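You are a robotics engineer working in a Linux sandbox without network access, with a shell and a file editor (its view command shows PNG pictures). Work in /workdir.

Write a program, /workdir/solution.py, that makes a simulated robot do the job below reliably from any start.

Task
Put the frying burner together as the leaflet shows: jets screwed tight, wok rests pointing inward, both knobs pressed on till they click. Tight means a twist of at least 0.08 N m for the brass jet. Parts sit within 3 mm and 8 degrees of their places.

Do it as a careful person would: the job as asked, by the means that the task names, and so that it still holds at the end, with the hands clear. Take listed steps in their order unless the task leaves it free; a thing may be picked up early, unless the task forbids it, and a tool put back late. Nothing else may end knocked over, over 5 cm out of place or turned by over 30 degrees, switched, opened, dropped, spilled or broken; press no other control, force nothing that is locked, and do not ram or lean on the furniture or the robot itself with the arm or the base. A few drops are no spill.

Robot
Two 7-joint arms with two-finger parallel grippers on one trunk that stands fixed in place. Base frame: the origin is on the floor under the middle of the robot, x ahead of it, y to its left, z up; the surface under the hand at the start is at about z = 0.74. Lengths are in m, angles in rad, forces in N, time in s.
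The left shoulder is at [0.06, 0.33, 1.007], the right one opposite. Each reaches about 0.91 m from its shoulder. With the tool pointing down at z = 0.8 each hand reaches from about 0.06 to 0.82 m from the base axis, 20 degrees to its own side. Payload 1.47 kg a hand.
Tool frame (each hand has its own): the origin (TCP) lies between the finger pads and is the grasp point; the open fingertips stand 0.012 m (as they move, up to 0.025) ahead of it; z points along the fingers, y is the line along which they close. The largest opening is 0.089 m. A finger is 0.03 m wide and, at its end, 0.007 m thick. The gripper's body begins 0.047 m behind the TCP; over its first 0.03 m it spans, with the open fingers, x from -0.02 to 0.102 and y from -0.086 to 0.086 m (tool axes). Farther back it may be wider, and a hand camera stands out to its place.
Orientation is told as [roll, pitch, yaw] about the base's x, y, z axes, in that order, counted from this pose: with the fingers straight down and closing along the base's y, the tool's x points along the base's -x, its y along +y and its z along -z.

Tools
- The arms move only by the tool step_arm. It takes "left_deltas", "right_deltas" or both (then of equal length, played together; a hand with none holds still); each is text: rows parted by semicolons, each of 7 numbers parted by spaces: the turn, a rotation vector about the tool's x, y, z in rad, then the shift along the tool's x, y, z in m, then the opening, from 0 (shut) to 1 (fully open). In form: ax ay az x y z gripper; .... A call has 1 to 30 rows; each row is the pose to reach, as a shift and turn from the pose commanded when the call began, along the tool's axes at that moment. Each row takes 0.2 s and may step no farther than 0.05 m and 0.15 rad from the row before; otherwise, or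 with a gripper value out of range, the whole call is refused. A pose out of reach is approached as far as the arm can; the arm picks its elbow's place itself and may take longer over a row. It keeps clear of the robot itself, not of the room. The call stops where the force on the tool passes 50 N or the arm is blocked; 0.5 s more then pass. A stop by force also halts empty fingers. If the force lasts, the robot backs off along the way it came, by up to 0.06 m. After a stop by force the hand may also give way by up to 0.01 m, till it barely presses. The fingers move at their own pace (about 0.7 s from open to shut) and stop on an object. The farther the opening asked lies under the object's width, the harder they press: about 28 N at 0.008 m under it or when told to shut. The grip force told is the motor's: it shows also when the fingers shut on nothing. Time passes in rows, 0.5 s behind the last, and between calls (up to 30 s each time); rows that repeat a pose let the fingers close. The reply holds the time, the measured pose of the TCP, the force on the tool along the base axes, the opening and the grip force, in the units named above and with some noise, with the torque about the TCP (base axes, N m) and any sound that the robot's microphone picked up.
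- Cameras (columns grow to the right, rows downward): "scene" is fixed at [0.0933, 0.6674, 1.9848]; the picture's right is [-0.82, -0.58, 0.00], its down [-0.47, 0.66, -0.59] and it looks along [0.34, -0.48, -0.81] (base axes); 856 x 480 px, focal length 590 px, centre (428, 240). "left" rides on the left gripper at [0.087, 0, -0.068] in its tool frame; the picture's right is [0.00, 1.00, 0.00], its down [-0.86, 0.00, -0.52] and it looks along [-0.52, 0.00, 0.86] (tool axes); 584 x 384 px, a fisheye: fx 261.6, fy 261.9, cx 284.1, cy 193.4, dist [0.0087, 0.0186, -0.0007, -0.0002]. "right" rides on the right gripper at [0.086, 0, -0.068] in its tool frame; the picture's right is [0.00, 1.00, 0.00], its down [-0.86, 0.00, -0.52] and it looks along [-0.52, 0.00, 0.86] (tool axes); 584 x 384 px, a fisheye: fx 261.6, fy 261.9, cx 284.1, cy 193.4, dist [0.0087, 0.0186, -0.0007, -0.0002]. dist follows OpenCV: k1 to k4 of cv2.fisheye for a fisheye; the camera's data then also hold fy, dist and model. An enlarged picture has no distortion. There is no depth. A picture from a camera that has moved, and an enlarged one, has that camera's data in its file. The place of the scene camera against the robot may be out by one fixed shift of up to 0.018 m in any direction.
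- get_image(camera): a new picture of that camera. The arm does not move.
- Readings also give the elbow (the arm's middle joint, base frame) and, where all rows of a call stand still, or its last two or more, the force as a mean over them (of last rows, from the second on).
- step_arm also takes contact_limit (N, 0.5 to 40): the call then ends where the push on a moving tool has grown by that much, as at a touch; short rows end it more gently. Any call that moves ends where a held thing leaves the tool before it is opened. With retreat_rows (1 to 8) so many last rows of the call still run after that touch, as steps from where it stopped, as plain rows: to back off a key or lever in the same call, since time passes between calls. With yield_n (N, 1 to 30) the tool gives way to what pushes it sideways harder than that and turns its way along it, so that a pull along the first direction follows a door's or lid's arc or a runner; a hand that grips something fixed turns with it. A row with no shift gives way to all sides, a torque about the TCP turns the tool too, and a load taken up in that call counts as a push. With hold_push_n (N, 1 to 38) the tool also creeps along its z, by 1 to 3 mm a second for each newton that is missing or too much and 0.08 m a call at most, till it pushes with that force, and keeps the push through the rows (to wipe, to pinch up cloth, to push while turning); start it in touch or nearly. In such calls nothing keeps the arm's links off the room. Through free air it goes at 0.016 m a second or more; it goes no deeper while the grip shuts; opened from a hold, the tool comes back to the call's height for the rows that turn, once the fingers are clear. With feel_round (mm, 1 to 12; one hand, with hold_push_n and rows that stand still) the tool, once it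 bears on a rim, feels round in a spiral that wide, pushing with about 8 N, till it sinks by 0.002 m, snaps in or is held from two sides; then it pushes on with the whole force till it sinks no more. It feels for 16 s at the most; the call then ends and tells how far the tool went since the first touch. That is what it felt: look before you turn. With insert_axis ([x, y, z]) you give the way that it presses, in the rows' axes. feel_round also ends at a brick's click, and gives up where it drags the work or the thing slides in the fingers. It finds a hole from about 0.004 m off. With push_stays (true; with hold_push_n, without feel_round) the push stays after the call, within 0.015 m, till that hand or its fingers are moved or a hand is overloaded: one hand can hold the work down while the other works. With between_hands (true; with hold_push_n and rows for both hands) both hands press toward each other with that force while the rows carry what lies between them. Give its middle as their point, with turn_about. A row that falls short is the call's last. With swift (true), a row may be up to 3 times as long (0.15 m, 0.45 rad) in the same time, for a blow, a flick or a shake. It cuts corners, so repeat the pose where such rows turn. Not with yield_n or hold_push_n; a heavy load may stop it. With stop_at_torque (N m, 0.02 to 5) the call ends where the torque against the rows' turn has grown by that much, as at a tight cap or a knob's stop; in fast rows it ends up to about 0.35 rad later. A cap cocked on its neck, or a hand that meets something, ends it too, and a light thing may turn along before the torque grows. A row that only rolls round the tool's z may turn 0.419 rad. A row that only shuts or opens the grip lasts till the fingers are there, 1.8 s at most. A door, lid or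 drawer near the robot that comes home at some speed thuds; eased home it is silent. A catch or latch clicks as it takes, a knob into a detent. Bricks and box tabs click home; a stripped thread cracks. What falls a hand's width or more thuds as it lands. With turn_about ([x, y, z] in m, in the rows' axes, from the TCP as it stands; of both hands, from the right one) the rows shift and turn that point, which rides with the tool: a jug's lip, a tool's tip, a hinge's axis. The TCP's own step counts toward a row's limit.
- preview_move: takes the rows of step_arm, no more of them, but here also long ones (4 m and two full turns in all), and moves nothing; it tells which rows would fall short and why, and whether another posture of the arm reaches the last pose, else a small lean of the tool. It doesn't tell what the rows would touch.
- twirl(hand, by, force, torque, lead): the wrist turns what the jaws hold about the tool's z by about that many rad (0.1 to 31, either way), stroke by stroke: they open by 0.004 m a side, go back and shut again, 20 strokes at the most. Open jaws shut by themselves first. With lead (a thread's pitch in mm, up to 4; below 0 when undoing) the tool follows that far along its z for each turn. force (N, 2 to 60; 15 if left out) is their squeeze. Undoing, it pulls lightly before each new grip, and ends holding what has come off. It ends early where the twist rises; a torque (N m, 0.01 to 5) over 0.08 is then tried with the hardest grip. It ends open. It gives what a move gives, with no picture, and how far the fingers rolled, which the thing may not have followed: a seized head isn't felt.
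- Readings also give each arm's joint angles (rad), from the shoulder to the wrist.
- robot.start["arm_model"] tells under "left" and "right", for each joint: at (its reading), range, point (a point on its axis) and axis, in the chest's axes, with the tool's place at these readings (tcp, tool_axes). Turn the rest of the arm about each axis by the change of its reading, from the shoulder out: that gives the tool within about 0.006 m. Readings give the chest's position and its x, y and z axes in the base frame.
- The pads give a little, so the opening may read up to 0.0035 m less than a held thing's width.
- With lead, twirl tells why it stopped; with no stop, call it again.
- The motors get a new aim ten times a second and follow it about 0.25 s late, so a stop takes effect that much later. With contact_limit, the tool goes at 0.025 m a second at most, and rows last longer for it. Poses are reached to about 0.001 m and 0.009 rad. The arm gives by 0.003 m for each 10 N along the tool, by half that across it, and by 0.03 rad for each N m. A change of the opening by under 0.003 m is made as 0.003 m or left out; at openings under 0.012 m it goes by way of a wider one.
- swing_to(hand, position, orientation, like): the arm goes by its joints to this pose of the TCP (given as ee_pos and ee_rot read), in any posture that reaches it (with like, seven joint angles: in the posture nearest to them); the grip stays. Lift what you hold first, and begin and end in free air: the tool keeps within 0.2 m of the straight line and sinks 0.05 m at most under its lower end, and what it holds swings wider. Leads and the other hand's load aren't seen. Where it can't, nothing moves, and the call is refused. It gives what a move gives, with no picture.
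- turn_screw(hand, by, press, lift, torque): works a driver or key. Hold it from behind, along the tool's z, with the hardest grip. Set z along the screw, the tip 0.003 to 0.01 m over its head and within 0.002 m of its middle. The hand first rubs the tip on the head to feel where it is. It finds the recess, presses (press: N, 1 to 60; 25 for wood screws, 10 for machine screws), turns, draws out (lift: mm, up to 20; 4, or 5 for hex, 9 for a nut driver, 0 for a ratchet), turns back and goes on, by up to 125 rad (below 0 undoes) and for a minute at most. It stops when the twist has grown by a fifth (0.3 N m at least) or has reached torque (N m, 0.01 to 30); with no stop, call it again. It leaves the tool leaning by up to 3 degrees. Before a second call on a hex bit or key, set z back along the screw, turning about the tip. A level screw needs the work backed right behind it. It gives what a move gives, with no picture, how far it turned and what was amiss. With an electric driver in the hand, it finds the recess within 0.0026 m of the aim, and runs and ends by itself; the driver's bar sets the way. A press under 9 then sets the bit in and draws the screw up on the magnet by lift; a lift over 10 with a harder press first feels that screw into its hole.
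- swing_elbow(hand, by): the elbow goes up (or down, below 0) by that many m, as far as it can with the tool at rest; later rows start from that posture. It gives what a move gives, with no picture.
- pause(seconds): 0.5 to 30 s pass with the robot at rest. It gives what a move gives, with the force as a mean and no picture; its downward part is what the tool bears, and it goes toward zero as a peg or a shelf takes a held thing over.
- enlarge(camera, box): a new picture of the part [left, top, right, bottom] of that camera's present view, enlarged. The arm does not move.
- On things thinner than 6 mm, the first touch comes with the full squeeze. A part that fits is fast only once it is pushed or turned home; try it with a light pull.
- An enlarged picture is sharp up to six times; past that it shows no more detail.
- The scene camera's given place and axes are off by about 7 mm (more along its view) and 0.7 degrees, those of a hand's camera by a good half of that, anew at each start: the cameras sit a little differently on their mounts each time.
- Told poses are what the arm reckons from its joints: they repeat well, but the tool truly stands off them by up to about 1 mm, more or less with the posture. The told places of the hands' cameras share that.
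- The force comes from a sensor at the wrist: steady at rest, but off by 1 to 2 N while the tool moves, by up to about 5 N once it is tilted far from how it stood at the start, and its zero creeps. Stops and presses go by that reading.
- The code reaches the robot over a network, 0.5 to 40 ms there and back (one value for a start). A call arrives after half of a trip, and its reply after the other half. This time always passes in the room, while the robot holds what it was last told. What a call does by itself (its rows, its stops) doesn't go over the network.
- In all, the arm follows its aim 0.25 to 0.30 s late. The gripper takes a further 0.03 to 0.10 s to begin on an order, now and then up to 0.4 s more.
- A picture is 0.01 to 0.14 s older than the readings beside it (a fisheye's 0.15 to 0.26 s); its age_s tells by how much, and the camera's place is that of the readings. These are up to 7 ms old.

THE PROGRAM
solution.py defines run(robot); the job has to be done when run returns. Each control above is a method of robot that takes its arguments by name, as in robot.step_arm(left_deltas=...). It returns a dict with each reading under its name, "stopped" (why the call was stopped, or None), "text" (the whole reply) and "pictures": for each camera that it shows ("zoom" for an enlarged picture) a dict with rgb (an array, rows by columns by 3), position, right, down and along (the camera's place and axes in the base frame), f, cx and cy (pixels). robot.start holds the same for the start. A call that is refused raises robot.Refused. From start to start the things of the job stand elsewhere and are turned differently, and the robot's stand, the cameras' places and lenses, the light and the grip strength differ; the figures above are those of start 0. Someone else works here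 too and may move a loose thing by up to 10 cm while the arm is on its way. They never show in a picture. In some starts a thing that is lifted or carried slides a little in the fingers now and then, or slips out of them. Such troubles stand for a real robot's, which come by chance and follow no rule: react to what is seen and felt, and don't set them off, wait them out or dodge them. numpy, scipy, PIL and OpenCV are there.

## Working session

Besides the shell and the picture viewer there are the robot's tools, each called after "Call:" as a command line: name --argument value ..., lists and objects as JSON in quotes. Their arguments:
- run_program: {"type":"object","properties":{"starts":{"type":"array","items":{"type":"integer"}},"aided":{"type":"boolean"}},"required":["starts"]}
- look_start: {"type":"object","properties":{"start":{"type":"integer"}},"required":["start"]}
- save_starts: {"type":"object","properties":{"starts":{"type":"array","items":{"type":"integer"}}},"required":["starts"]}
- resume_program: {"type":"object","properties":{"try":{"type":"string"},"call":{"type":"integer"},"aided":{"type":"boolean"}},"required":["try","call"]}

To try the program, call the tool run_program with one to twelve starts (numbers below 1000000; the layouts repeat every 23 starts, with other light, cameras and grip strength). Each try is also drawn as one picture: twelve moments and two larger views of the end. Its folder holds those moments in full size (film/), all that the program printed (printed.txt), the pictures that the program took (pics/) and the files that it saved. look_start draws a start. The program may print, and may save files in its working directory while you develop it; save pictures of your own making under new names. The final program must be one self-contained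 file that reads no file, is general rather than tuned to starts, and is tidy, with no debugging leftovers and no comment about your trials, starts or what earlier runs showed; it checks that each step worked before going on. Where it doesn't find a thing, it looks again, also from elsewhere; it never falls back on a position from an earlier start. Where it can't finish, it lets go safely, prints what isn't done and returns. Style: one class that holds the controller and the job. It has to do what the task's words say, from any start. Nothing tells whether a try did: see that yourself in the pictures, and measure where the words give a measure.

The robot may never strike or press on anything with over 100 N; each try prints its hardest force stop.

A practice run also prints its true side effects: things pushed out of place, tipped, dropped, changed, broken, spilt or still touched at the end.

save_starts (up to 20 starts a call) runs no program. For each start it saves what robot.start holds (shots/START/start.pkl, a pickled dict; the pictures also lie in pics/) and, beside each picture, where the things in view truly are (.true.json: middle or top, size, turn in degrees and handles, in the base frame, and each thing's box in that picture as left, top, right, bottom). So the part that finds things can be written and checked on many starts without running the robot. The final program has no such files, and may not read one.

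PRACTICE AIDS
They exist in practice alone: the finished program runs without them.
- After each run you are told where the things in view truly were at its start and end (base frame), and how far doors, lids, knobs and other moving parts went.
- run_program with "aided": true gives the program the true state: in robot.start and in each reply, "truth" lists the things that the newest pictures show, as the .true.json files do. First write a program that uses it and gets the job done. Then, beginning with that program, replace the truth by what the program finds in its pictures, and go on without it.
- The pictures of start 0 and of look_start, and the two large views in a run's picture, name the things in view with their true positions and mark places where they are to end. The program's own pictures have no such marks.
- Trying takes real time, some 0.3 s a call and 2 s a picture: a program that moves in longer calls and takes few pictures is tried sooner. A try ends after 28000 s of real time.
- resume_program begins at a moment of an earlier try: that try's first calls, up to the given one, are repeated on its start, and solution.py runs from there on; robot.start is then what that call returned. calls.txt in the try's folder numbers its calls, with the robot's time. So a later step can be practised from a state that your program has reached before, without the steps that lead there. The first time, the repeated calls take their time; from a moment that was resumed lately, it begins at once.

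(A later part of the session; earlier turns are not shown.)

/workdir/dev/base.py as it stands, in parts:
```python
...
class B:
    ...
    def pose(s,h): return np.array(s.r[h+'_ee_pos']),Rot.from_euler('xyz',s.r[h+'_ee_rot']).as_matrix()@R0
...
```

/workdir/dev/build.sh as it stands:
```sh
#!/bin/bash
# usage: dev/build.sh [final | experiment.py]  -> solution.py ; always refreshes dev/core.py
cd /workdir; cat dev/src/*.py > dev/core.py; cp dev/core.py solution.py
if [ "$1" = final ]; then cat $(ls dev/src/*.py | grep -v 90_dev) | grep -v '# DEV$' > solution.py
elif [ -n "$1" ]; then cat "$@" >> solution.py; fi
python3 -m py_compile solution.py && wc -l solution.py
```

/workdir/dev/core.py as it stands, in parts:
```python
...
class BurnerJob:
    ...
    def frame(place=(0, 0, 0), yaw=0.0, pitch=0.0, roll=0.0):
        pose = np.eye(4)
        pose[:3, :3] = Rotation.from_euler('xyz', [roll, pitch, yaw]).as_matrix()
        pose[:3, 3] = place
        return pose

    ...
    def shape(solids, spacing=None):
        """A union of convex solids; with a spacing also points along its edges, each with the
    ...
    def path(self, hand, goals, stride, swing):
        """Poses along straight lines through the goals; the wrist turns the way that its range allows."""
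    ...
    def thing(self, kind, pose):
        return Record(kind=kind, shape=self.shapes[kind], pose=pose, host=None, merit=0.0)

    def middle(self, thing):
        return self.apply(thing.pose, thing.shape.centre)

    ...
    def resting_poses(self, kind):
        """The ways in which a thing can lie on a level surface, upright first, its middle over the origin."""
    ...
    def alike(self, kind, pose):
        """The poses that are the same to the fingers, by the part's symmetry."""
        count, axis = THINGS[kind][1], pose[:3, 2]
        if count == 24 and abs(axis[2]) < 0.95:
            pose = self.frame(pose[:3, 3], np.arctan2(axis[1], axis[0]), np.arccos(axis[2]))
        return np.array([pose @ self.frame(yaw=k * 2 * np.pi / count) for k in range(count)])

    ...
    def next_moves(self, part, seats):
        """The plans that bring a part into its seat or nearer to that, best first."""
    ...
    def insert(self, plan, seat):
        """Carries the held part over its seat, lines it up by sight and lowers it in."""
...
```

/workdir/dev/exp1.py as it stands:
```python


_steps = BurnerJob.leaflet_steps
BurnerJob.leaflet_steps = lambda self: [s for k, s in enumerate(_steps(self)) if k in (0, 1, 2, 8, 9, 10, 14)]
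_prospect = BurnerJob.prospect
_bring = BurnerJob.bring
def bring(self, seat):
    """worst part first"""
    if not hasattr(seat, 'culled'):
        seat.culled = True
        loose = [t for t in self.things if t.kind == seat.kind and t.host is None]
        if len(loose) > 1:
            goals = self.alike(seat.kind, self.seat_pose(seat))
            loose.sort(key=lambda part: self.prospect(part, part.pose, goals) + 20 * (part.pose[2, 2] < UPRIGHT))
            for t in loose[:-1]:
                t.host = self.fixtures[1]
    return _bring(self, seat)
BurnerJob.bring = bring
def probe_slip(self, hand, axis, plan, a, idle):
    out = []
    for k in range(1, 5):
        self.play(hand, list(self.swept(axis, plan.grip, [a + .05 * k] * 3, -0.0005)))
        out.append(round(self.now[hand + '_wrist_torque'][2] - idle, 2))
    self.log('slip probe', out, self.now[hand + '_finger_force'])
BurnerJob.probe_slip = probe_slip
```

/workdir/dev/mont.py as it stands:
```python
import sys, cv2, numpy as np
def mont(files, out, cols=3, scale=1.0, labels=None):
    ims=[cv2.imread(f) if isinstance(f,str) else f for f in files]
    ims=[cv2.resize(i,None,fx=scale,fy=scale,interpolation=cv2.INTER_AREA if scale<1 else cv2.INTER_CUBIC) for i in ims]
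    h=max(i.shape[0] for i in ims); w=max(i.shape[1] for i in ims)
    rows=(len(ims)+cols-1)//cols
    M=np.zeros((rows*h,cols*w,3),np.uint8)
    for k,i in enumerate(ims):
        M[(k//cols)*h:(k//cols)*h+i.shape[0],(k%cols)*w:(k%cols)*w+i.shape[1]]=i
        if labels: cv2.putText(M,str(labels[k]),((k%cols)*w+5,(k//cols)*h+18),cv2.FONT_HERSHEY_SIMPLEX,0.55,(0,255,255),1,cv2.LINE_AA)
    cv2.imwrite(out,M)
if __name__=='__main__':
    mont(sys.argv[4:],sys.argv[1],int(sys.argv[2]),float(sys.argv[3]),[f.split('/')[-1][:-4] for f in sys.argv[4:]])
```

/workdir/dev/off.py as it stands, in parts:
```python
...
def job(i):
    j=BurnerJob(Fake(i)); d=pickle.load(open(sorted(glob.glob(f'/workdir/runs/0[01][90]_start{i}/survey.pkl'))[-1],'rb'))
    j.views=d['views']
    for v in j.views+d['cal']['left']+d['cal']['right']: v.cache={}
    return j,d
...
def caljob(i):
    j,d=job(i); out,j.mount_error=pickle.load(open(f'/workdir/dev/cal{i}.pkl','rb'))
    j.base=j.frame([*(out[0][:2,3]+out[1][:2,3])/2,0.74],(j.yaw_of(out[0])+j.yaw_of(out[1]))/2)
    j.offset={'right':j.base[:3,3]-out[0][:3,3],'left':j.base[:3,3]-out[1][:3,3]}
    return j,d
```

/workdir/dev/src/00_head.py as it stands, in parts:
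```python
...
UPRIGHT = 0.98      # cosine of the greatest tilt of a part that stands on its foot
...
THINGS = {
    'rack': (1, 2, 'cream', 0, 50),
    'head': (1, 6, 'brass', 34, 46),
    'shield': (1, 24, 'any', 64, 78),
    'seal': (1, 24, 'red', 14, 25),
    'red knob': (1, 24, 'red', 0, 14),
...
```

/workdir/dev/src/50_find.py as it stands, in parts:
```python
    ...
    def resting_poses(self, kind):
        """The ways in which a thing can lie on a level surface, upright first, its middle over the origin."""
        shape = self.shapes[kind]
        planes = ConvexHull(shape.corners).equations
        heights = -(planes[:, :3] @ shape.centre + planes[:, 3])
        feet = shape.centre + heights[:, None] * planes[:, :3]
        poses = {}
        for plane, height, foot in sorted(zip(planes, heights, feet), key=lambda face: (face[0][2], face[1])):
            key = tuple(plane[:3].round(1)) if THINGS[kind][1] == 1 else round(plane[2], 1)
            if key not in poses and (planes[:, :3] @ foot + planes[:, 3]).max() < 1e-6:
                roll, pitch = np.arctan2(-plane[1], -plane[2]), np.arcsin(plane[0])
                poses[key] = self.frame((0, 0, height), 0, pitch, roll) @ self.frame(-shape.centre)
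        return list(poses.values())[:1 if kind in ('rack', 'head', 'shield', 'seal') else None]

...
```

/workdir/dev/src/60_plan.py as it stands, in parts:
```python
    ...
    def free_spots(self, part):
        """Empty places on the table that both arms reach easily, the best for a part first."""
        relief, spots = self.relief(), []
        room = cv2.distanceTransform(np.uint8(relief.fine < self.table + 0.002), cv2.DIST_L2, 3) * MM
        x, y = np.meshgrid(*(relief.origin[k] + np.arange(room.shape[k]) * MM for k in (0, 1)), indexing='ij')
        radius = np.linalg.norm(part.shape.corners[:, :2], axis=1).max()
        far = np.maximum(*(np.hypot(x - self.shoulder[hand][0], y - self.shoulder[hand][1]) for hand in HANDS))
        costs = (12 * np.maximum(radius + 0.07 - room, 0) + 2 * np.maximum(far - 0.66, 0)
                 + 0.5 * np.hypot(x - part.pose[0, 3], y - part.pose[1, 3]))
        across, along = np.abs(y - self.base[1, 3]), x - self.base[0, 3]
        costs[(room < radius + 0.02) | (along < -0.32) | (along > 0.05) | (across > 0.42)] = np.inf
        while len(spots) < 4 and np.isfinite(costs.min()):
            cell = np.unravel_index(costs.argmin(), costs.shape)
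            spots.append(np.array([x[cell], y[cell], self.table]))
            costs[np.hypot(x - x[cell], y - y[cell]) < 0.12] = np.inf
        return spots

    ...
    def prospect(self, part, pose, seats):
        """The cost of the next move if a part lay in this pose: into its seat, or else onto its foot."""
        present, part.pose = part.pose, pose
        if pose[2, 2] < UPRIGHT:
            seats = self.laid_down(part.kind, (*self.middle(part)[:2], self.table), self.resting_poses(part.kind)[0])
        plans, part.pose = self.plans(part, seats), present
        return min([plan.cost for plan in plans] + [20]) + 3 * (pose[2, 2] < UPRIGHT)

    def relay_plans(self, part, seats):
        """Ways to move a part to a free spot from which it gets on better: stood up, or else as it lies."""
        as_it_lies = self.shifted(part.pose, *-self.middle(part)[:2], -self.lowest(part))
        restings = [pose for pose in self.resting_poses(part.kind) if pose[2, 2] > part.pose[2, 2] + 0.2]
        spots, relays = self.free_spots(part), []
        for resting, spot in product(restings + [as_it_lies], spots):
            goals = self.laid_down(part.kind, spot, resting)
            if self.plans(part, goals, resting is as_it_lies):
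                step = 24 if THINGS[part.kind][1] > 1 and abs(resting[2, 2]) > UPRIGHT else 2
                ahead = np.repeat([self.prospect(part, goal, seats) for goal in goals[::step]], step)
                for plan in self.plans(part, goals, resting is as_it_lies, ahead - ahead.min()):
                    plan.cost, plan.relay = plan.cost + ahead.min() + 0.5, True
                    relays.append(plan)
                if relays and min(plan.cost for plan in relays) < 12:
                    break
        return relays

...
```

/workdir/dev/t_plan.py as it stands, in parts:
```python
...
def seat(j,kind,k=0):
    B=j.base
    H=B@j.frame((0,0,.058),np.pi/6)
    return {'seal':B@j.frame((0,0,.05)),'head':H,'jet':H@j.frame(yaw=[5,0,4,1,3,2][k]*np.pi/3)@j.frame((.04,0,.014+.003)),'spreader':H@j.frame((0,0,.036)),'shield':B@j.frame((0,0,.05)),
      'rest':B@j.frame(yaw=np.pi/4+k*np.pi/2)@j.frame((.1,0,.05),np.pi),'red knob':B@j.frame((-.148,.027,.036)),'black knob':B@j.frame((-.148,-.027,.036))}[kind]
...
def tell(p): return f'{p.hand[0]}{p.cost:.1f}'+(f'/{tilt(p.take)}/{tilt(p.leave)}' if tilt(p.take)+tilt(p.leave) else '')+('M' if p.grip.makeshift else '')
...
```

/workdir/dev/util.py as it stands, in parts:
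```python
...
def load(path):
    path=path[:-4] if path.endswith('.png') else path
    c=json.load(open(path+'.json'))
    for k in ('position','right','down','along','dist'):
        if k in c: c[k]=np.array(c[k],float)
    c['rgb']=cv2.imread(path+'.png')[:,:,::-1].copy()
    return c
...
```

```bash
cd /workdir; for i in 1 5 8; do echo "-- $i"; grep -v "   \. " runs/015_start$i/log.txt | grep -v " stroke " | awk '/SETBACK/&&!s{s=NR} {a[NR]=$0} END{for(k=s-6;k<=s+16;k++)print a[k]}' | cut -c1-150; done; grep -h gripped runs/015*/log.txt | awk '{print $5}' | sort -n | uniq | tr '\n' ' '; grep -h " strokes " runs/015*/log.txt | awk '{print $3,$4,$5}' | uniq | tr '\n' ';'
```

```text
-- 1
 193.4   fit014 base 0.66 moved -0.0 -0.3 0.0 0.0 0.0 0.0 
 193.4   fit015 head 0.66 moved 0.6 -0.1 0.4 -0.2 0.1 -0.1 true-est -0 0 -0 tilt 0
 193.4 seated head 0.6562 [0.63 -0.09 0.41] 0.2453
 193.4 (real 599) ==== seat jet
 193.4 plan jet left relay  8.344 tilts 1 1 w 0.016 gaps 0.005 0.005 [455.7 10.1 767.9] [366.5 -19.7 767.9]
 214.6   fit016 jet 0.24 moved -2.5 -0.2 0.0 -0.0 -0.0 0.1 true-est 1 3 1 tilt 97
 214.6 SETBACK the jet is not where it was
 235.0   fit017 rack 0.54 moved -0.4 0.8 0.0 0.0 0.0 -0.3 
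 235.0   fit018 rest 0.69 moved 1.3 -1.4 0.0 0.0 0.0 1.4 true-est -0 3 1 tilt 0
 235.0   fit019 black knob 0.75 moved -0.1 0.6 0.0 0.0 0.0 5.8 true-est 0 -0 0 tilt 0
 235.0   fit020 spreader 0.48 moved -0.6 0.4 0.0 0.0 0.0 -0.0 true-est -0 1 0 tilt 0
 235.0 things 17 rack 0.55 0.597 -0.203 0.740; shield 0.62 0.732 0.407 0.740; red knob 0.76 0.619 -0.335 0.740; rest 0.64 0.621 -0.477 0.740; rest 0.6
 235.0 plan jet left relay makeshift 11.29 tilts 1 1 w 0.019 gaps 0.0028 0.005 [455.5 11.1 768.6] [398.6 -19.0 768.6]
 265.1   fit021 jet 0.28 moved 0.6 0.5 0.0 0.0 0.0 0.0 true-est -1 -0 1 tilt 97
 270.6   fit022 jet 0.34 moved 1.5 0.4 0.0 -0.0 0.0 1.6 true-est -2 -1 1 tilt 97
 272.4 gripped jet 0.0165 28.4 -0.00041
 273.6   fit023 jet 0.18 moved -0.3 -0.4 0.0 -0.0 -0.0 0.1 true-est -2 -1 1 tilt 97
 290.3 put down jet 0.6341 [403.0 -23.6 748.2] -0.02118
 290.3 plan jet left relay  3.269 tilts 56 35 w 0.016 gaps 0.005 0.005 [370.8 -29.8 767.4] [355.9 -86.8 772.1]
 301.4   fit024 jet 0.67 moved 0.6 -0.0 0.0 0.0 0.0 -0.4 true-est -1 0 0 tilt 91
 307.3   fit025 jet 0.62 moved 0.6 0.5 0.0 0.0 0.0 -0.3 true-est -2 -0 0 tilt 91
 309.0 gripped jet 0.0159 27.5 -0.5255
 310.2   fit026 jet 0.63 moved -0.4 -1.1 0.0 0.0 -0.0 -0.0 true-est -2 -0 0 tilt 91
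-- 5
 250.2 plan jet left relay  3.269 tilts 56 35 w 0.016 gaps 0.005 0.005 [383.3 -142.1 767.9] [479.2 10.1 772.6]
 268.7   fit022 jet 0.71 moved -0.2 -0.1 0.0 -0.0 0.0 0.1 true-est -1 0 -0 tilt 91
 274.6   fit023 jet 0.63 moved 0.2 -0.1 0.0 -0.0 -0.0 -0.5 true-est -1 0 -0 tilt 91
 276.7 gripped jet 0.016 27.8 0.1745
 277.9   fit024 jet 0.65 moved -0.3 -0.3 0.0 0.0 0.0 0.1 true-est -1 0 -0 tilt 91
 285.2 travel error [-54.1 53.3 26.6 79.5 757.1 215.4]
 285.2 SETBACK the jet did not get to a free place
 287.7 travel error [-2.7 -17.3 7.4 107.4 -5.2 -463.1]
 289.5 travel error [1.0 52.9 2.3 72.4 19.5 -106.3]
 299.4 travel error [-1.4 -0.8 103.7 206.0 -2.1 -2203.0]
 302.0 travel error [1.6 -0.8 102.7 125.7 114.8 -707.5]
 305.4 travel error [-0.6 0.1 43.3 48.2 94.7 331.6]
 308.7 travel error [1.1 -1.2 25.5 -4.7 102.9 1087.4]
 310.0   fit025 shield 0.81 moved 0.1 0.1 0.0 0.0 0.0 -4.2 true-est -1 0 -0 tilt 0
 310.0   fit026 black knob 0.63 moved -0.0 -1.5 0.0 0.0 0.0 0.2 true-est -0 2 -0 tilt 0
 310.0   fit027 spreader 0.58 moved 0.0 -0.1 0.0 0.0 0.0 -1.8 true-est -0 0 -0 tilt 0
 310.0 things 17 rack 0.63 0.582 -0.400 0.740; shield 0.74 0.494 0.320 0.740; red knob 0.75 0.428 -0.495 0.740; rest 0.65 0.647 -0.284 0.740; rest 0.5
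 310.0 plan jet right relay  3.521 tilts 56 35 w 0.016 gaps 0.005 0.005 [378.8 121.5 767.9] [471.9 87.2 772.6]
 314.8 travel error [211.9 -165.9 105.0 97.4 -1.1 -1955.5]
 331.3   fit028 jet 0.72 moved -0.9 0.9 0.0 -0.0 -0.0 1.4 true-est 1 -1 -0 tilt 91
 336.6   fit029 jet 0.65 moved 0.3 -0.2 0.0 -0.0 0.0 -0.2 true-est 1 -1 -0 tilt 91
 338.6 gripped jet 0.016 28 0.07444
 339.9   fit030 jet 0.64 moved -0.2 -0.2 0.0 0.0 -0.0 -0.2 true-est 1 -1 -0 tilt 91
-- 8
 138.1 plan head left   0.3131 tilts 5 5 w 0.032 gaps 0.005 0.005 [381.1 67.5 783.7] [664.1 -20.4 841.7]
 144.5   fit008 head 0.73 moved 0.4 0.3 0.0 0.0 0.0 -0.1 true-est -1 1 0 tilt 0
 149.8   fit009 head 0.61 moved 0.0 0.1 0.0 0.0 0.0 0.0 true-est -1 1 0 tilt 0
 151.1 gripped head 0.0311 27.8 0.06626
 152.1   fit010 head 0.68 moved -0.5 -1.1 0.0 0.0 0.0 -0.2 true-est -1 1 0 tilt 0
 158.3   fit011 head* 0.24 moved -0.1 -0.0 -0.8 0.1 1.2 0.6 true-est -1 1 -5 tilt 1
 158.3 SETBACK the head has shifted in the fingers
 192.6   fit012 red knob 0.78 moved 0.4 -1.2 0.0 0.0 0.0 4.1 true-est -1 2 0 tilt 0
 192.6   fit013 black knob 0.78 moved -0.0 0.9 0.0 0.0 0.0 5.4 true-est 0 1 0 tilt 0
 192.6   fit014 jet 0.58 moved 0.6 -0.7 0.0 0.0 0.0 -3.4 true-est -1 2 -0 tilt 0
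 192.6   fit015 spreader 0.60 moved -0.7 0.4 0.0 0.0 0.0 0.5 true-est 1 1 0 tilt 0
 192.6 things 17 rack 0.63 0.524 -0.269 0.740; shield 0.71 0.708 0.433 0.740; red knob 0.82 0.393 -0.098 0.740; rest 0.58 0.633 -0.465 0.740; rest 0.6
 192.6 plan head left   0.3506 tilts 5 5 w 0.032 gaps 0.005 0.005 [377.7 85.9 783.7] [665.0 -19.5 841.7]
 201.7   fit016 head 0.77 moved -0.1 0.1 0.0 0.0 0.0 0.1 true-est -0 1 0 tilt 0
 208.8   fit017 head 0.68 moved 0.5 0.1 0.0 0.0 0.0 -0.0 true-est -1 1 0 tilt 0
 210.8 gripped head 0.0311 27.5 -0.5337
 212.6   fit018 head 0.70 moved -0.7 -0.1 0.0 0.0 0.0 0.0 true-est -1 1 0 tilt 0
 220.2   fit019 head* 0.64 moved -0.1 -0.3 0.5 -0.1 0.0 0.1 true-est 0 1 0 tilt 0
 220.2   fit020 base 0.65 moved -0.4 0.1 0.0 0.0 0.0 0.1 
 225.6 lowered head 0.533 [-0.38 -0.09]
 231.1   fit021 base 0.69 moved 0.4 0.1 0.0 0.0 0.0 0.0 
 231.1   fit022 head 0.73 moved -0.7 0.0 0.5 -0.1 0.1 0.3 true-est -1 1 -0 tilt 0
 231.1 seated head 0.7345 [-0.68 0.01 0.48] 0.1492
27.1 27.2 27.3 27.4 27.5 27.6 27.7 27.8 27.9 28 28.1 28.2 28.3 28.4 left False 2.28;right False 2.28;left True 5.4;right False 2.28;right True 5.28;right True 5.4;right False 2.28;left True 5.4;right False 2.4;right False 2.28;left False 2.28;
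```

```bash
cd /workdir; cat dev/t_plan.py dev/off.py
```

```text
from off import *
import time
np.set_printoptions(linewidth=200,suppress=True)
def seat(j,kind,k=0):
    B=j.base
    H=B@j.frame((0,0,.058),np.pi/6)
    return {'seal':B@j.frame((0,0,.05)),'head':H,'jet':H@j.frame(yaw=[5,0,4,1,3,2][k]*np.pi/3)@j.frame((.04,0,.014+.003)),'spreader':H@j.frame((0,0,.036)),'shield':B@j.frame((0,0,.05)),
      'rest':B@j.frame(yaw=np.pi/4+k*np.pi/2)@j.frame((.1,0,.05),np.pi),'red knob':B@j.frame((-.148,.027,.036)),'black knob':B@j.frame((-.148,-.027,.036))}[kind]
def tilt(p): return int(round(np.degrees(np.arccos(min(1,-p[2,2])))))
def tell(p): return f'{p.hand[0]}{p.cost:.1f}'+(f'/{tilt(p.take)}/{tilt(p.leave)}' if tilt(p.take)+tilt(p.leave) else '')+('M' if p.grip.makeshift else '')
for i in map(int,sys.argv[1:]):
    j,d=caljob(i); T=[j.thing(k,p) for k,p in pickle.load(open(f'things{i}.pkl','rb'))]; j.fixtures=T[:3]; j.things=T[3:]
    t0=time.time(); out=[]
    for kind in ('seal','head','jet','spreader','shield','rest','red knob','black knob'):
        loose=[t for t in j.things if t.kind==kind]
        for k in range(len(loose)):
            g=seat(j,kind,k); S=j.alike(kind,g); tag=''
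            t=min(loose,key=lambda t:(t.pose[2,2]<.9)*30+min([p.cost for p in j.plans(t,S)]+[20])) if len(loose)>1 else loose[0]
            loose=[x for x in loose if x is not t]
            for n in range(5):
                P=j.next_moves(t,S)
                if not P or not(P[0].relay or P[0].slide): break
                t.pose=P[0].leave@np.linalg.inv(P[0].grip.pose); tag+=f'[{"slide" if P[0].slide else "relay"} {tell(P[0])} {t.pose[:2,3].round(2)} {t.pose[2,2]:.1f}]'
            out.append(f'{kind[:3]}{tag}:'+(tell(P[0]) if P else 'NONE'))
            t.pose=g
    print(i,round(time.time()-t0),' '.join(out),flush=True)
"""offline access to survey data"""
import sys, pickle, glob, json, numpy as np, cv2
sys.path.insert(0,'/workdir/dev')
import core
from core import BurnerJob, Record, MM, HANDS
from mont import mont
from util import truth
class Fake:
    def __init__(s,i): s.start=pickle.load(open(f'/workdir/shots/{i}/start.pkl','rb'))
def job(i):
    j=BurnerJob(Fake(i)); d=pickle.load(open(sorted(glob.glob(f'/workdir/runs/0[01][90]_start{i}/survey.pkl'))[-1],'rb'))
    j.views=d['views']
    for v in j.views+d['cal']['left']+d['cal']['right']: v.cache={}
    return j,d
def bgr(v,g=1.0): 
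    im=v.rgb if hasattr(v,'rgb') else v
    return np.clip(255*(im[:,:,::-1]/255.)**g,0,255).astype(np.uint8).copy()

def draw(j,v,shape,pose,others=(),im=None,col=(0,255,0),g=0.7):
    im=bgr(v,g) if im is None else im
    P,T=j.outline(v,shape,pose,others)
    for u in j.project(v,j.apply(pose,P)): cv2.circle(im,(int(u[0]*16),int(u[1]*16)),9,col,-1,cv2.LINE_AA,4)
    return im
def caljob(i):
    j,d=job(i); out,j.mount_error=pickle.load(open(f'/workdir/dev/cal{i}.pkl','rb'))
    j.base=j.frame([*(out[0][:2,3]+out[1][:2,3])/2,0.74],(j.yaw_of(out[0])+j.yaw_of(out[1]))/2)
    j.offset={'right':j.base[:3,3]-out[0][:3,3],'left':j.base[:3,3]-out[1][:3,3]}
    return j,d
```

```bash
cd /workdir; awk '$1>=277 && $1<=331' runs/015_start5/log.txt | grep "   \. \|travel" | sed -e "s/{'swift': True}/sw/; s/F \[[^]]*\] Tz [-0-9.]* //" | cut -c1-260 | head -32; cd dev; (OMP_NUM_THREADS=1 timeout 250 python3 t_plan.py 2 | cut -c1-700)
```

```text
 280.0    . l 2  [383.4 -142.1 797.7] w 0.016 j3 2.632 
 284.0    . l 19  [432.7 -62.1 797.2] w 0.016 j3 3.07 left hand out of reach, approached as far as the arm can: row 10 (row 10: joint 3, 5 at its end (1 is at the shoulder); short by 0.005 m and 0.07 rad)
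 285.2    . l 18 {'contact_limit': 8} [435.2 -57.1 796.5] w 0.016 j3 3.07 left hand out of reach, approached as far as the arm can: row 2 (row 2: joint 3, 5 at its end (1 is at the shoulder); short by 0.005 m and 0.07 rad)
 285.2 travel error [-54.1 53.3 26.6 79.5 757.1 215.4]
 287.7    . l 10  [414.0 -69.6 805.4] w 0.016 j3 3.081 left hand out of reach, approached as far as the arm can: row 6 (row 6: joint 3, 5 at its end (1 is at the shoulder); short by 0.004 m and 0.122 rad)
 287.7 travel error [-2.7 -17.3 7.4 107.4 -5.2 -463.1]
 289.5    . l 5  [444.8 -28.8 808.6] w 0.016 j3 3.081 left hand out of reach, approached as far as the arm can: row 3 (row 3: joint 3, 5 at its end (1 is at the shoulder); short by 0.027 m and 0.07 rad)
 289.5 travel error [1.0 52.9 2.3 72.4 19.5 -106.3]
 291.8    . l 6  [403.7 104.1 813.1] w 0.016 j3 3.03 
 294.6    . l 11 {'contact_limit': 5} [403.9 103.7 782.0] w 0.016 j3 3.032 stopped in row 10 (left hand): TOUCH
 296.0    . l 2  [404.0 103.7 781.9] w 0.0259 j3 3.032 
 297.6    . l 4  [404.4 103.9 820.2] w 0.0259 j3 3.028 
 299.4    . l 11 sw [404.4 105.3 826.2] w 0.0887 j3 3.056 left hand out of reach, approached as far as the arm can: row 1 (row 1: joint 3, 5, 7 at its end (1 is at the shoulder); short by 0.006 m and 0.105 rad)
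 299.4 travel error [-1.4 -0.8 103.7 206.0 -2.1 -2203.0]
 302.0    . l 5 sw [404.0 104.3 827.2] w 0.0887 j3 3.056 left hand out of reach, approached as far as the arm can: row 1 (row 1: joint 3, 5, 7 at its end (1 is at the shoulder); short by 0.025 m and 0.175 rad)
 302.0 travel error [1.6 -0.8 102.7 125.7 114.8 -707.5]
 305.4    . l 5 sw [402.2 105.4 886.6] w 0.0887 j3 3.018 left hand out of reach, approached as far as the arm can: row 3 (row 3: joint 3, 5 at its end (1 is at the shoulder); short by 0.017 m and 0.14 rad)
 305.4 travel error [-0.6 0.1 43.3 48.2 94.7 331.6]
 308.7    . l 9 sw [401.5 106.6 904.4] w 0.0887 j3 3.019 left hand out of reach, approached as far as the arm can: row 4 (row 4: joint 3, 5 at its end (1 is at the shoulder); short by 0.004 m and 0.175 rad)
 308.7 travel error [1.1 -1.2 25.5 -4.7 102.9 1087.4]
 314.8    . l 11 sw [378.2 182.1 934.9] w 0.0887 j3 3.016 left hand out of reach, approached as far as the arm can: row 3 (row 3: joint 3, 5 at its end (1 is at the shoulder); short by 0.027 m and 0.192 rad)
 314.8 travel error [211.9 -165.9 105.0 97.4 -1.1 -1955.5]
 326.8    . r 14 sw [378.8 121.7 867.4] w 0.0265 j3 0.232 
 330.1    . r 13 {'contact_limit': 8} [378.9 121.7 803.7] w 0.0265 j3 0.209 
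2 105 sea:l0.6/5/5 hea:l0.6/10/10 jet:l0.6/15/15 jet:l0.8/15/15 jet:r0.5/10/10 jet:l0.5/5/5 jet:r0.3/5/5 jet[relay r12.8/56/56M [ 0.48 -0.09] -0.0][relay r3.6/56/35 [ 0.4  -0.13] 1.0]:l0.4 spr:l0.4/10/10 shi:l0.7 res:r1.9/35/35 res[relay r1.8 [ 0.44 -0.2 ] 1.0]:l0.8 res:r1.6/20/20 res[relay r3.5/20/20 [ 0.45 -0.21] 1.0]:l1.9/27/27 red:l0.2 bla:l0.3
```

```bash
cd /workdir; python3 - <<'EOF'
import pickle,numpy as np
np.set_printoptions(precision=3,suppress=True,linewidth=160)
s=pickle.load(open('shots/0/start.pkl','rb'))
for h in ('left','right'):
    m=s['arm_model'][h]
    for k in range(7): print(h[0],k+1,m['at'][k],m['range'][k],np.array(m['point'][k]),np.array(m['axis'][k]))
    print(m['tcp'],m['tool_axes'])
EOF
awk '$1>=232 && $1<=278' runs/015_start5/log.txt | grep "   \. " | sed -e "s/{'swift': True}/sw/; s/F \[[^]]*\] Tz [-0-9.]* //" | cut -c1-100 | head -12; awk '$1>=232 && $1<=268 {print}' runs/015_start5/calls.txt | head -3; grep -c swing_elbow runs/015*/calls.txt | tr '\n' ' '; for i in 0 1 3 4 5 6 7 8 9 10 11; do grep -o "j3 [-0-9.]*" runs/015_start$i/log.txt | awk '{v=$2<0?-$2:$2; if(v>m)m=v} END{printf "%s ",m}'; done
```

```text
l 1 0.68173 [-3.05433, 3.05433] [0.06 0.33 0.  ] [ 0.  0. -1.]
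l 2 -0.27122 [-2.02458, 2.05949] [0.06 0.33 0.  ] [0.63  0.776 0.   ]
l 3 -0.2536 [-3.05433, 3.05433] [-0.001  0.38   0.282] [ 0.208 -0.169 -0.963]
l 4 2.1677 [-0.05236, 3.15905] [0.045 0.359 0.296] [ 0.422  0.904 -0.067]
l 5 -0.07086 [-3.05433, 3.05433] [0.36  0.209 0.257] [-0.847  0.42   0.327]
l 6 1.23726 [-1.65806, 3.10669] [0.36  0.209 0.257] [ 0.444  0.896 -0.   ]
l 7 -2.68083 [-3.05433, 3.05433] [0.428 0.175 0.16 ] [-0.     0.001  1.   ]
[0.4286, 0.1748, 0.0102] [[-1.0, -0.0003, -0.0004], [-0.0003, 1.0, -0.0005], [0.0004, -0.0005, -1.0]]
r 1 1.01718 [-3.05433, 3.05433] [ 0.06 -0.33  0.  ] [0. 0. 1.]
r 2 -0.43563 [-2.02458, 2.05949] [ 0.06 -0.33  0.  ] [-0.851  0.526  0.   ]
r 3 -0.35483 [-3.05433, 3.05433] [-0.005 -0.435  0.266] [-0.222 -0.359  0.907]
r 4 2.01603 [-0.05236, 3.15905] [ 0.034 -0.407  0.286] [-0.632  0.761  0.147]
r 5 -0.14608 [-3.05433, 3.05433] [ 0.305 -0.194  0.352] [ 0.766  0.642 -0.033]
r 6 1.53729 [-1.65806, 3.10669] [ 0.305 -0.194  0.352] [-0.643  0.766  0.001]
r 7 -2.44381 [-3.05433, 3.05433] [ 0.364 -0.145  0.255] [-0.001  0.001 -1.   ]
[0.3636, -0.1448, 0.1048] [[-1.0, -0.0001, 0.0006], [-0.0001, 1.0, 0.0011], [-0.0006, 0.0011, -1.0]]
 232.4    . r 2  [508.6 -427.8 768.9] w 0.0187 j3 -0.037 
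 236.3    . r 5  [508.5 -428.2 861.6] w 0.0187 j3 -0.045 
 239.5    . r 12  [392.4 -144.8 861.5] w 0.0187 j3 0.353 
 243.5    . r 16 {'contact_limit': 8} [392.6 -144.6 783.6] w 0.0187 j3 0.353 
 245.9    . r 6 {'contact_limit': 5} [392.8 -144.1 768.9] w 0.0187 j3 0.339 stopped in row 6 (right 
 247.3    . r 2  [392.5 -145.0 768.9] w 0.0288 j3 0.339 
 248.9    . r 4  [392.1 -143.8 802.7] w 0.0288 j3 0.361 
 254.4    . r 3  [391.8 -144.2 860.6] w 0.0288 j3 0.353 
 257.0    . r 9 sw [299.5 -440.3 1040.0] w 0.0884 j3 -0.497 
 262.4    . l 12 sw [383.9 -141.8 866.8] w 0.0259 j3 2.353 
 267.5    . l 13 {'contact_limit': 8} [383.3 -143.3 803.5] w 0.0259 j3 2.653 
 271.0    . l 2 {'contact_limit': 5} [382.9 -143.0 785.8] w 0.0259 j3 2.642 
232 330.1 s step_arm
233 331.3 s pause
234 331.5 s get_image
runs/015_start0/calls.txt:10 runs/015_start1/calls.txt:8 runs/015_start10/calls.txt:11 runs/015_start11/calls.txt:11 runs/015_start2/calls.txt:5 runs/015_start3/calls.txt:8 runs/015_start4/calls.txt:12 runs/015_start5/calls.txt:15 runs/015_start6/calls.txt:10 runs/015_start7/calls.txt:9 runs/015_start8/calls.txt:9 runs/015_start9/calls.txt:8 0.719 0.747 0.731 1.129 3.081 0.752 1.082 0.717 0.721 1.332 1.005 
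```

```bash
cd /workdir/dev; cat > t_prof.py <<'EOF'
from off import *
import time,cProfile,pstats
exec(open('t_plan.py').read().split('for i in map')[0])
i=int(sys.argv[1])
j,d=caljob(i); T=[j.thing(k,p) for k,p in pickle.load(open(f'things{i}.pkl','rb'))]; j.fixtures=T[:3]; j.things=T[3:]
t=[t for t in j.things if t.kind=='jet' and t.pose[2,2]<.9][0]
S=j.alike('jet',seat(j,'jet',0))
pr=cProfile.Profile(); pr.enable(); t0=time.time()
try:
    import signal; signal.signal(signal.SIGALRM,lambda *a:1/0); signal.alarm(100)
    P=j.next_moves(t,S); print(len(P),[tell(p) for p in P[:4]])
except ZeroDivisionError: print('timeout')
pr.disable(); print(time.time()-t0)
pstats.Stats(pr).sort_stats('cumtime').print_stats(14)
EOF
OMP_NUM_THREADS=1 python3 t_prof.py 2 | grep -v "^$" | cut -c1-130 | head -22
```

```text
8 ['r12.8/56/56M', 'r12.9/56/56M', 'r12.9/46/46M', 'r12.9/46/46M']
16.186944246292114
         7353512 function calls in 16.187 seconds
   Ordered by: cumulative time
   List reduced from 180 to 14 due to restriction <14>
   ncalls  tottime  percall  cumtime  percall filename:lineno(function)
        1    0.001    0.001   16.187   16.187 /workdir/dev/core.py:953(next_moves)
        1    0.009    0.009   15.960   15.960 /workdir/dev/core.py:936(relay_plans)
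       61    0.284    0.005   15.088    0.247 /workdir/dev/core.py:883(plans)
       48    0.033    0.001   11.762    0.245 /workdir/dev/core.py:928(prospect)
    38976    0.989    0.000    6.320    0.000 /workdir/dev/core.py:833(crowding)
      123    1.380    0.011    6.261    0.051 /workdir/dev/core.py:769(relief)
   156044    2.089    0.000    3.797    0.000 /workdir/dev/core.py:794(sunk)
      369    0.002    0.000    3.367    0.009 /workdir/dev/core.py:791(<genexpr>)
      246    3.362    0.014    3.362    0.014 {dilate}
   134335    1.513    0.000    2.148    0.000 /workdir/dev/core.py:107(frame)
       61    0.146    0.002    1.979    0.032 /workdir/dev/core.py:865(grips)
    32940    0.166    0.000    1.769    0.000 /workdir/dev/core.py:860(grip_pose)
   155904    1.190    0.000    1.243    0.000 /workdir/dev/core.py:828(spread)
```

```bash
cd /workdir; python3 - <<'EOF'
import cv2,numpy as np,sys
sys.path.insert(0,'dev')
ims=[cv2.resize(cv2.imread(f'runs/015_start{s}/fits/{k:03d}.jpg'),(400,400)) for s,k in ((1,16),(1,21),(1,24),(8,11))]
cv2.imwrite('/tmp/a.png',np.hstack(ims))
from off import *
j,d=job(0)
for kind in core.THINGS:
    print(kind,[(round(np.degrees(np.arccos(p[2,2])),1),round(p[2,3]*1000,1)) for p in j.resting_poses(kind)])
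EOF
```

```text
rack [(np.float64(0.0), np.float64(0.0))]
head [(np.float64(0.0), np.float64(0.0))]
shield [(np.float64(0.0), np.float64(0.0))]
seal [(np.float64(0.0), np.float64(0.0))]
red knob [(np.float64(0.0), np.float64(0.0)), (np.float64(76.0), np.float64(11.6)), (np.float64(180.0), np.float64(32.0))]
rest [(np.float64(0.0), np.float64(0.0)), (np.float64(62.4), np.float64(14.0)), (np.float64(91.6), np.float64(16.2)), (np.float64(94.4), np.float64(12.1)), (np.float64(94.4), np.float64(12.1)), (np.float64(148.7), np.float64(67.4))]
black knob [(np.float64(0.0), np.float64(0.0)), (np.float64(76.0), np.float64(11.6)), (np.float64(180.0), np.float64(32.0))]
jet [(np.float64(0.0), np.float64(0.0)), (np.float64(91.2), np.float64(8.5)), (np.float64(180.0), np.float64(31.1))]
spreader [(np.float64(0.0), np.float64(0.0)), (np.float64(60.2), np.float64(11.2)), (np.float64(180.0), np.float64(30.2))]
```

View /tmp/a.png

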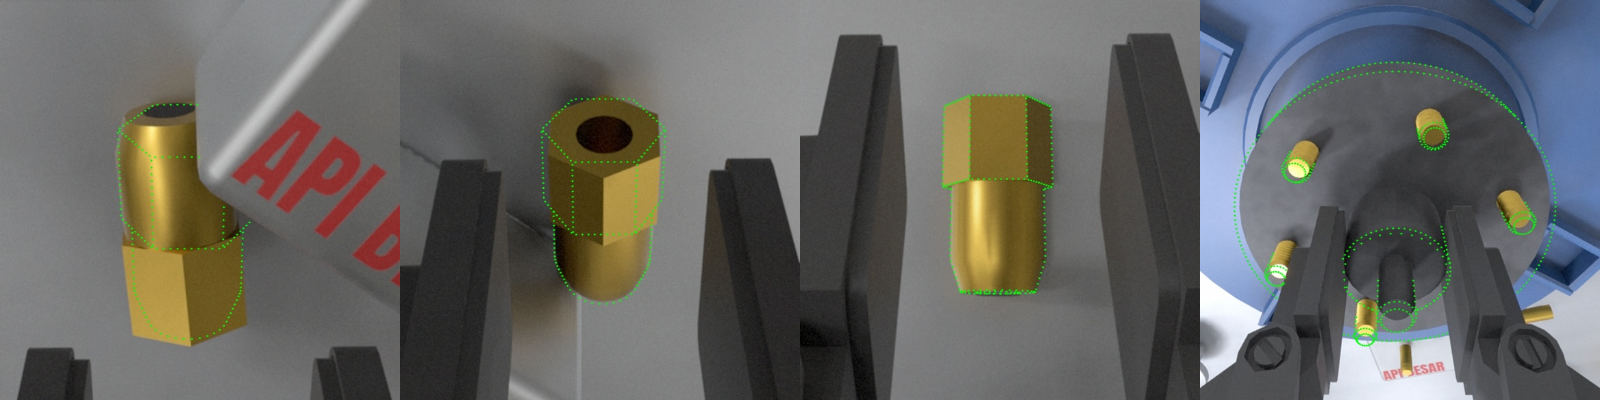

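```bash
cd /workdir; python3 - <<'EOF'
def cut(f,a,b,new):
    s=open(f).read(); i=s.index(a); k=s.index(b,i) if b else len(s); open(f,'w').write(s[:i]+new+s[k:])
cut('dev/src/50_find.py','        feet = shape.centre + heights','        return list(poses.values())','''        overhangs = ((shape.centre + heights[:, None] * planes[:, :3]) @ planes[:, :3].T + planes[:, 3]).max(1)
        poses = {}
        for k in np.lexsort((overhangs, planes[:, 2].round(1))):
            x, y, z = planes[k, :3]
            key = (round(x, 1), round(y, 1), round(z, 1)) if THINGS[kind][1] == 1 else round(z, 1)
            if key not in poses and overhangs[k] < 1e-4:
                poses[key] = self.frame((0, 0, heights[k]), 0, np.arcsin(x), np.arctan2(-y, -z)) @ self.frame(-shape.centre)
''')
EOF
dev/build.sh dev/exp1.py; cd dev; python3 - <<'EOF'
from off import *
j,d=job(0)
for kind in core.THINGS:
    print(kind,[round(np.degrees(np.arccos(p[2,2])),1).item() for p in j.resting_poses(kind)],end='; ')
EOF
echo; export OMP_NUM_THREADS=1; (python3 t_plan.py 0 1 2 3 4 5 > /tmp/p1 &  python3 t_plan.py 6 7 8 9 10 11 > /tmp/p2; wait); cat /tmp/p1 /tmp/p2 | sed -E 's/ [a-z]{3}:[lr]0\.[0-9](\/[0-9]+\/[0-9]+)?//g' | cut -c1-420
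```

```text
1646 solution.py
rack [0.0]; head [0.0]; shield [0.0]; seal [0.0]; red knob [0.0, 76.0, 180.0]; rest [0.0, 62.4, 91.6, 94.4, 94.4, 148.7]; black knob [0.0, 76.0, 180.0]; jet [0.0, 91.2, 97.5, 180.0]; spreader [0.0, 60.2, 180.0]; 
0 47 jet[relay r10.4/1/1 [ 0.36 -0.37] -0.0][relay r8.9/1/1 [0.36 0.2 ] -0.0][relay l8.8/19/19 [0.36 0.3 ] -0.0][relay r4.8/56/35 [0.35 0.2 ] 1.0]:l0.6/5/5 res:r1.0/20/20 res:r1.2/15/15
1 56 jet[relay l8.9/1/1 [0.46 0.17] -0.0][relay r4.7/56/35 [0.36 0.21] 1.0]:l0.6/5/5 res:r1.0/20/20 res:l1.0 res[relay r3.1/15/15 [ 0.43 -0.21] 1.0]:r1.0/15/15
2 92 jet[relay r30.3/46/46M [0.44 0.05] -0.0][relay r7.8/1/1 [ 0.41 -0.16] -0.0][relay l3.8/56/35 [ 0.48 -0.12] 1.0]:l0.4 res:r2.0/35/35 res[relay r1.8 [ 0.45 -0.2 ] 1.0]:l0.8 res:r2.4/20/20
3 29 hea[slide l0.4 [0.7  0.17] 1.0]:l0.5/5/5 res:r1.0/20/20 res:r1.3/10/10
4 27
5 29 sea[relay l1.1 [0.51 0.15] 1.0]:r0.3 jet[relay r7.7/1/1 [0.58 0.07] -0.0][relay r4.9/56/35 [0.51 0.15] 1.0]:l0.4/5/5 res:r1.1/5/5
6 27 hea[slide l0.4 [0.63 0.17] 1.0]:l0.5/5/5 res:r1.2/20/20 res[slide r0.5 [ 0.7  -0.17] 1.0]:r1.0/15/15
7 62 hea[slide l1.3 [0.63 0.27] 1.0]:l0.4 res:r1.9/35/35 res:l1.8/20/20 res[relay r2.2/10/10 [ 0.38 -0.06] 1.0]:l0.9/15/15
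8 35 res:r1.1/20/20 res[slide r0.5 [ 0.68 -0.17] 1.0]:r0.6 res:r1.9/10/10
9 35 hea[slide l3.3M [0.66 0.17] 1.0]:l0.5/5/5 res:r1.0/20/20 res:r1.7/27/27
10 47 res:r1.1/20/20 res[relay r6.4/35/35M [ 0.39 -0.14] 1.0]:r1.0/15/15
11 47 hea[slide l0.5 [0.71 0.22] 1.0]:l0.4 res:l1.0/15/15 res:r4.0/35/35
```

```bash
cd /workdir; python3 - <<'EOF'
def sub(f,a,b,n=1):
    s=open(f).read(); assert a in s,(f,a); open(f,'w').write(s.replace(a,b,n))
f='dev/src/60_plan.py'
sub(f,'''        spots, relays = self.free_spots(part), []
        for resting, spot in product(restings + [as_it_lies], spots):
''','''        here, spots, relays = (*self.middle(part)[:2], self.table), self.free_spots(part), []
        for resting, spot in [*product(restings, [here] + spots), *product([as_it_lies], spots)]:
''')
sub(f,"if relays and min(plan.cost for plan in relays) < 12:","if relays and min(plan.cost for plan in relays) < (6 if resting is not as_it_lies else 9):")
sub(f,"< (6 if resting is not as_it_lies else 9):","< 8:")
EOF
dev/build.sh dev/exp1.py; cd dev; export OMP_NUM_THREADS=1; (python3 t_plan.py 0 1  > /tmp/p1 &  python3 t_plan.py 2 5 > /tmp/p2; wait); cat /tmp/p1 /tmp/p2 | sed -E 's/ [a-z]{3}:[lr]0\.[0-9](\/[0-9]+\/[0-9]+)?//g' | cut -c1-300
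```

```text
1646 solution.py
0 47 jet[relay r10.4/1/1 [ 0.36 -0.37] -0.0][relay r8.9/1/1 [0.36 0.2 ] -0.0][relay l8.8/19/19 [0.36 0.3 ] -0.0][relay r5.2/56/35 [0.35 0.3 ] 1.0]:l0.7/5/5 res:r1.0/20/20 res:r1.2/15/15
1 54 jet[relay l8.9/1/1 [0.46 0.17] -0.0][relay r4.5/56/35 [0.44 0.18] 1.0]:l0.3 res:r1.0/20/20 res:l1.0 res[relay r3.1/15/15 [ 0.43 -0.21] 1.0]:r1.0/15/15
2 88 jet[relay r30.3/46/46M [0.44 0.05] -0.0][relay r7.8/1/1 [ 0.41 -0.16] -0.0][relay l3.9/56/35 [ 0.4  -0.17] 1.0]:l0.5 res:r2.0/35/35 res[relay r1.8 [ 0.45 -0.2 ] 1.0]:l0.8 res:r2.4/20/20
5 29 sea[relay l1.1 [0.51 0.15] 1.0]:r0.3 jet[relay r7.7/1/1 [0.58 0.07] -0.0][relay r4.8/56/35 [0.56 0.07] 1.0]:r0.4 res:r1.1/5/5
```

```bash
cd /workdir; python3 - <<'EOF'
def sub(f,a,b,n=1):
    s=open(f).read(); assert a in s,(f,a); open(f,'w').write(s.replace(a,b,n))
f='dev/src/60_plan.py'
sub(f,'''                step = 24 if THINGS[part.kind][1] > 1 and abs(resting[2, 2]) > UPRIGHT else 2
                ahead = np.repeat([self.prospect(part, goal, seats) for goal in goals[::step]], step)
''','''                any_heading = THINGS[part.kind][1] > 1 and abs(resting[2, 2]) > UPRIGHT
                goals = goals if any_heading else goals[::2]
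                ahead = np.array([self.prospect(part, goal, seats) for goal in (goals[:1] if any_heading else goals)])
''')
sub(f,"while len(spots) < 4","while len(spots) < 6")
sub(f,"< 0.12] = np.inf","< 0.1] = np.inf")
EOF
dev/build.sh dev/exp1.py; cd dev; export OMP_NUM_THREADS=1; sed -i 's/for kind in (.seal.,.head.,.jet.,.spreader.,.shield.,.rest.,.red knob.,.black knob.):/for kind in (__import__("os").environ.get("K") or "seal,head,jet,spreader,shield,rest,red knob,black knob").split(","):/' t_plan.py; export K=seal,head,jet; (python3 t_plan.py 0 1  > /tmp/p1 &  python3 t_plan.py 2 5 > /tmp/p2; wait); cat /tmp/p1 /tmp/p2 | sed -E 's/ [a-z]{3}:[lr]0\.[0-9](\/[0-9]+\/[0-9]+)?//g' | cut -c1-300
```

```text
1647 solution.py
0 27 jet[relay r9.0/1/1 [0.36 0.19] -0.0][relay r4.9/56/35 [0.35 0.2 ] 1.0]:l0.6/5/5
1 20 jet[relay l8.9/1/1 [0.46 0.17] -0.0][relay r4.1/56/35 [0.44 0.18] 1.0]:l0.3
2 42 jet[relay r30.3/46/46M [0.39 0.14] -0.0][relay r8.6/1/1 [ 0.41 -0.23] -0.0][relay l4.7/56/35 [ 0.4  -0.24] 1.0]:l0.7
5 17 sea[relay l1.1 [0.51 0.15] 1.0]:r0.3 jet[relay r7.7/1/1 [0.56 0.06] -0.0][relay r3.8/56/35 [0.55 0.06] 1.0]:r0.4
```

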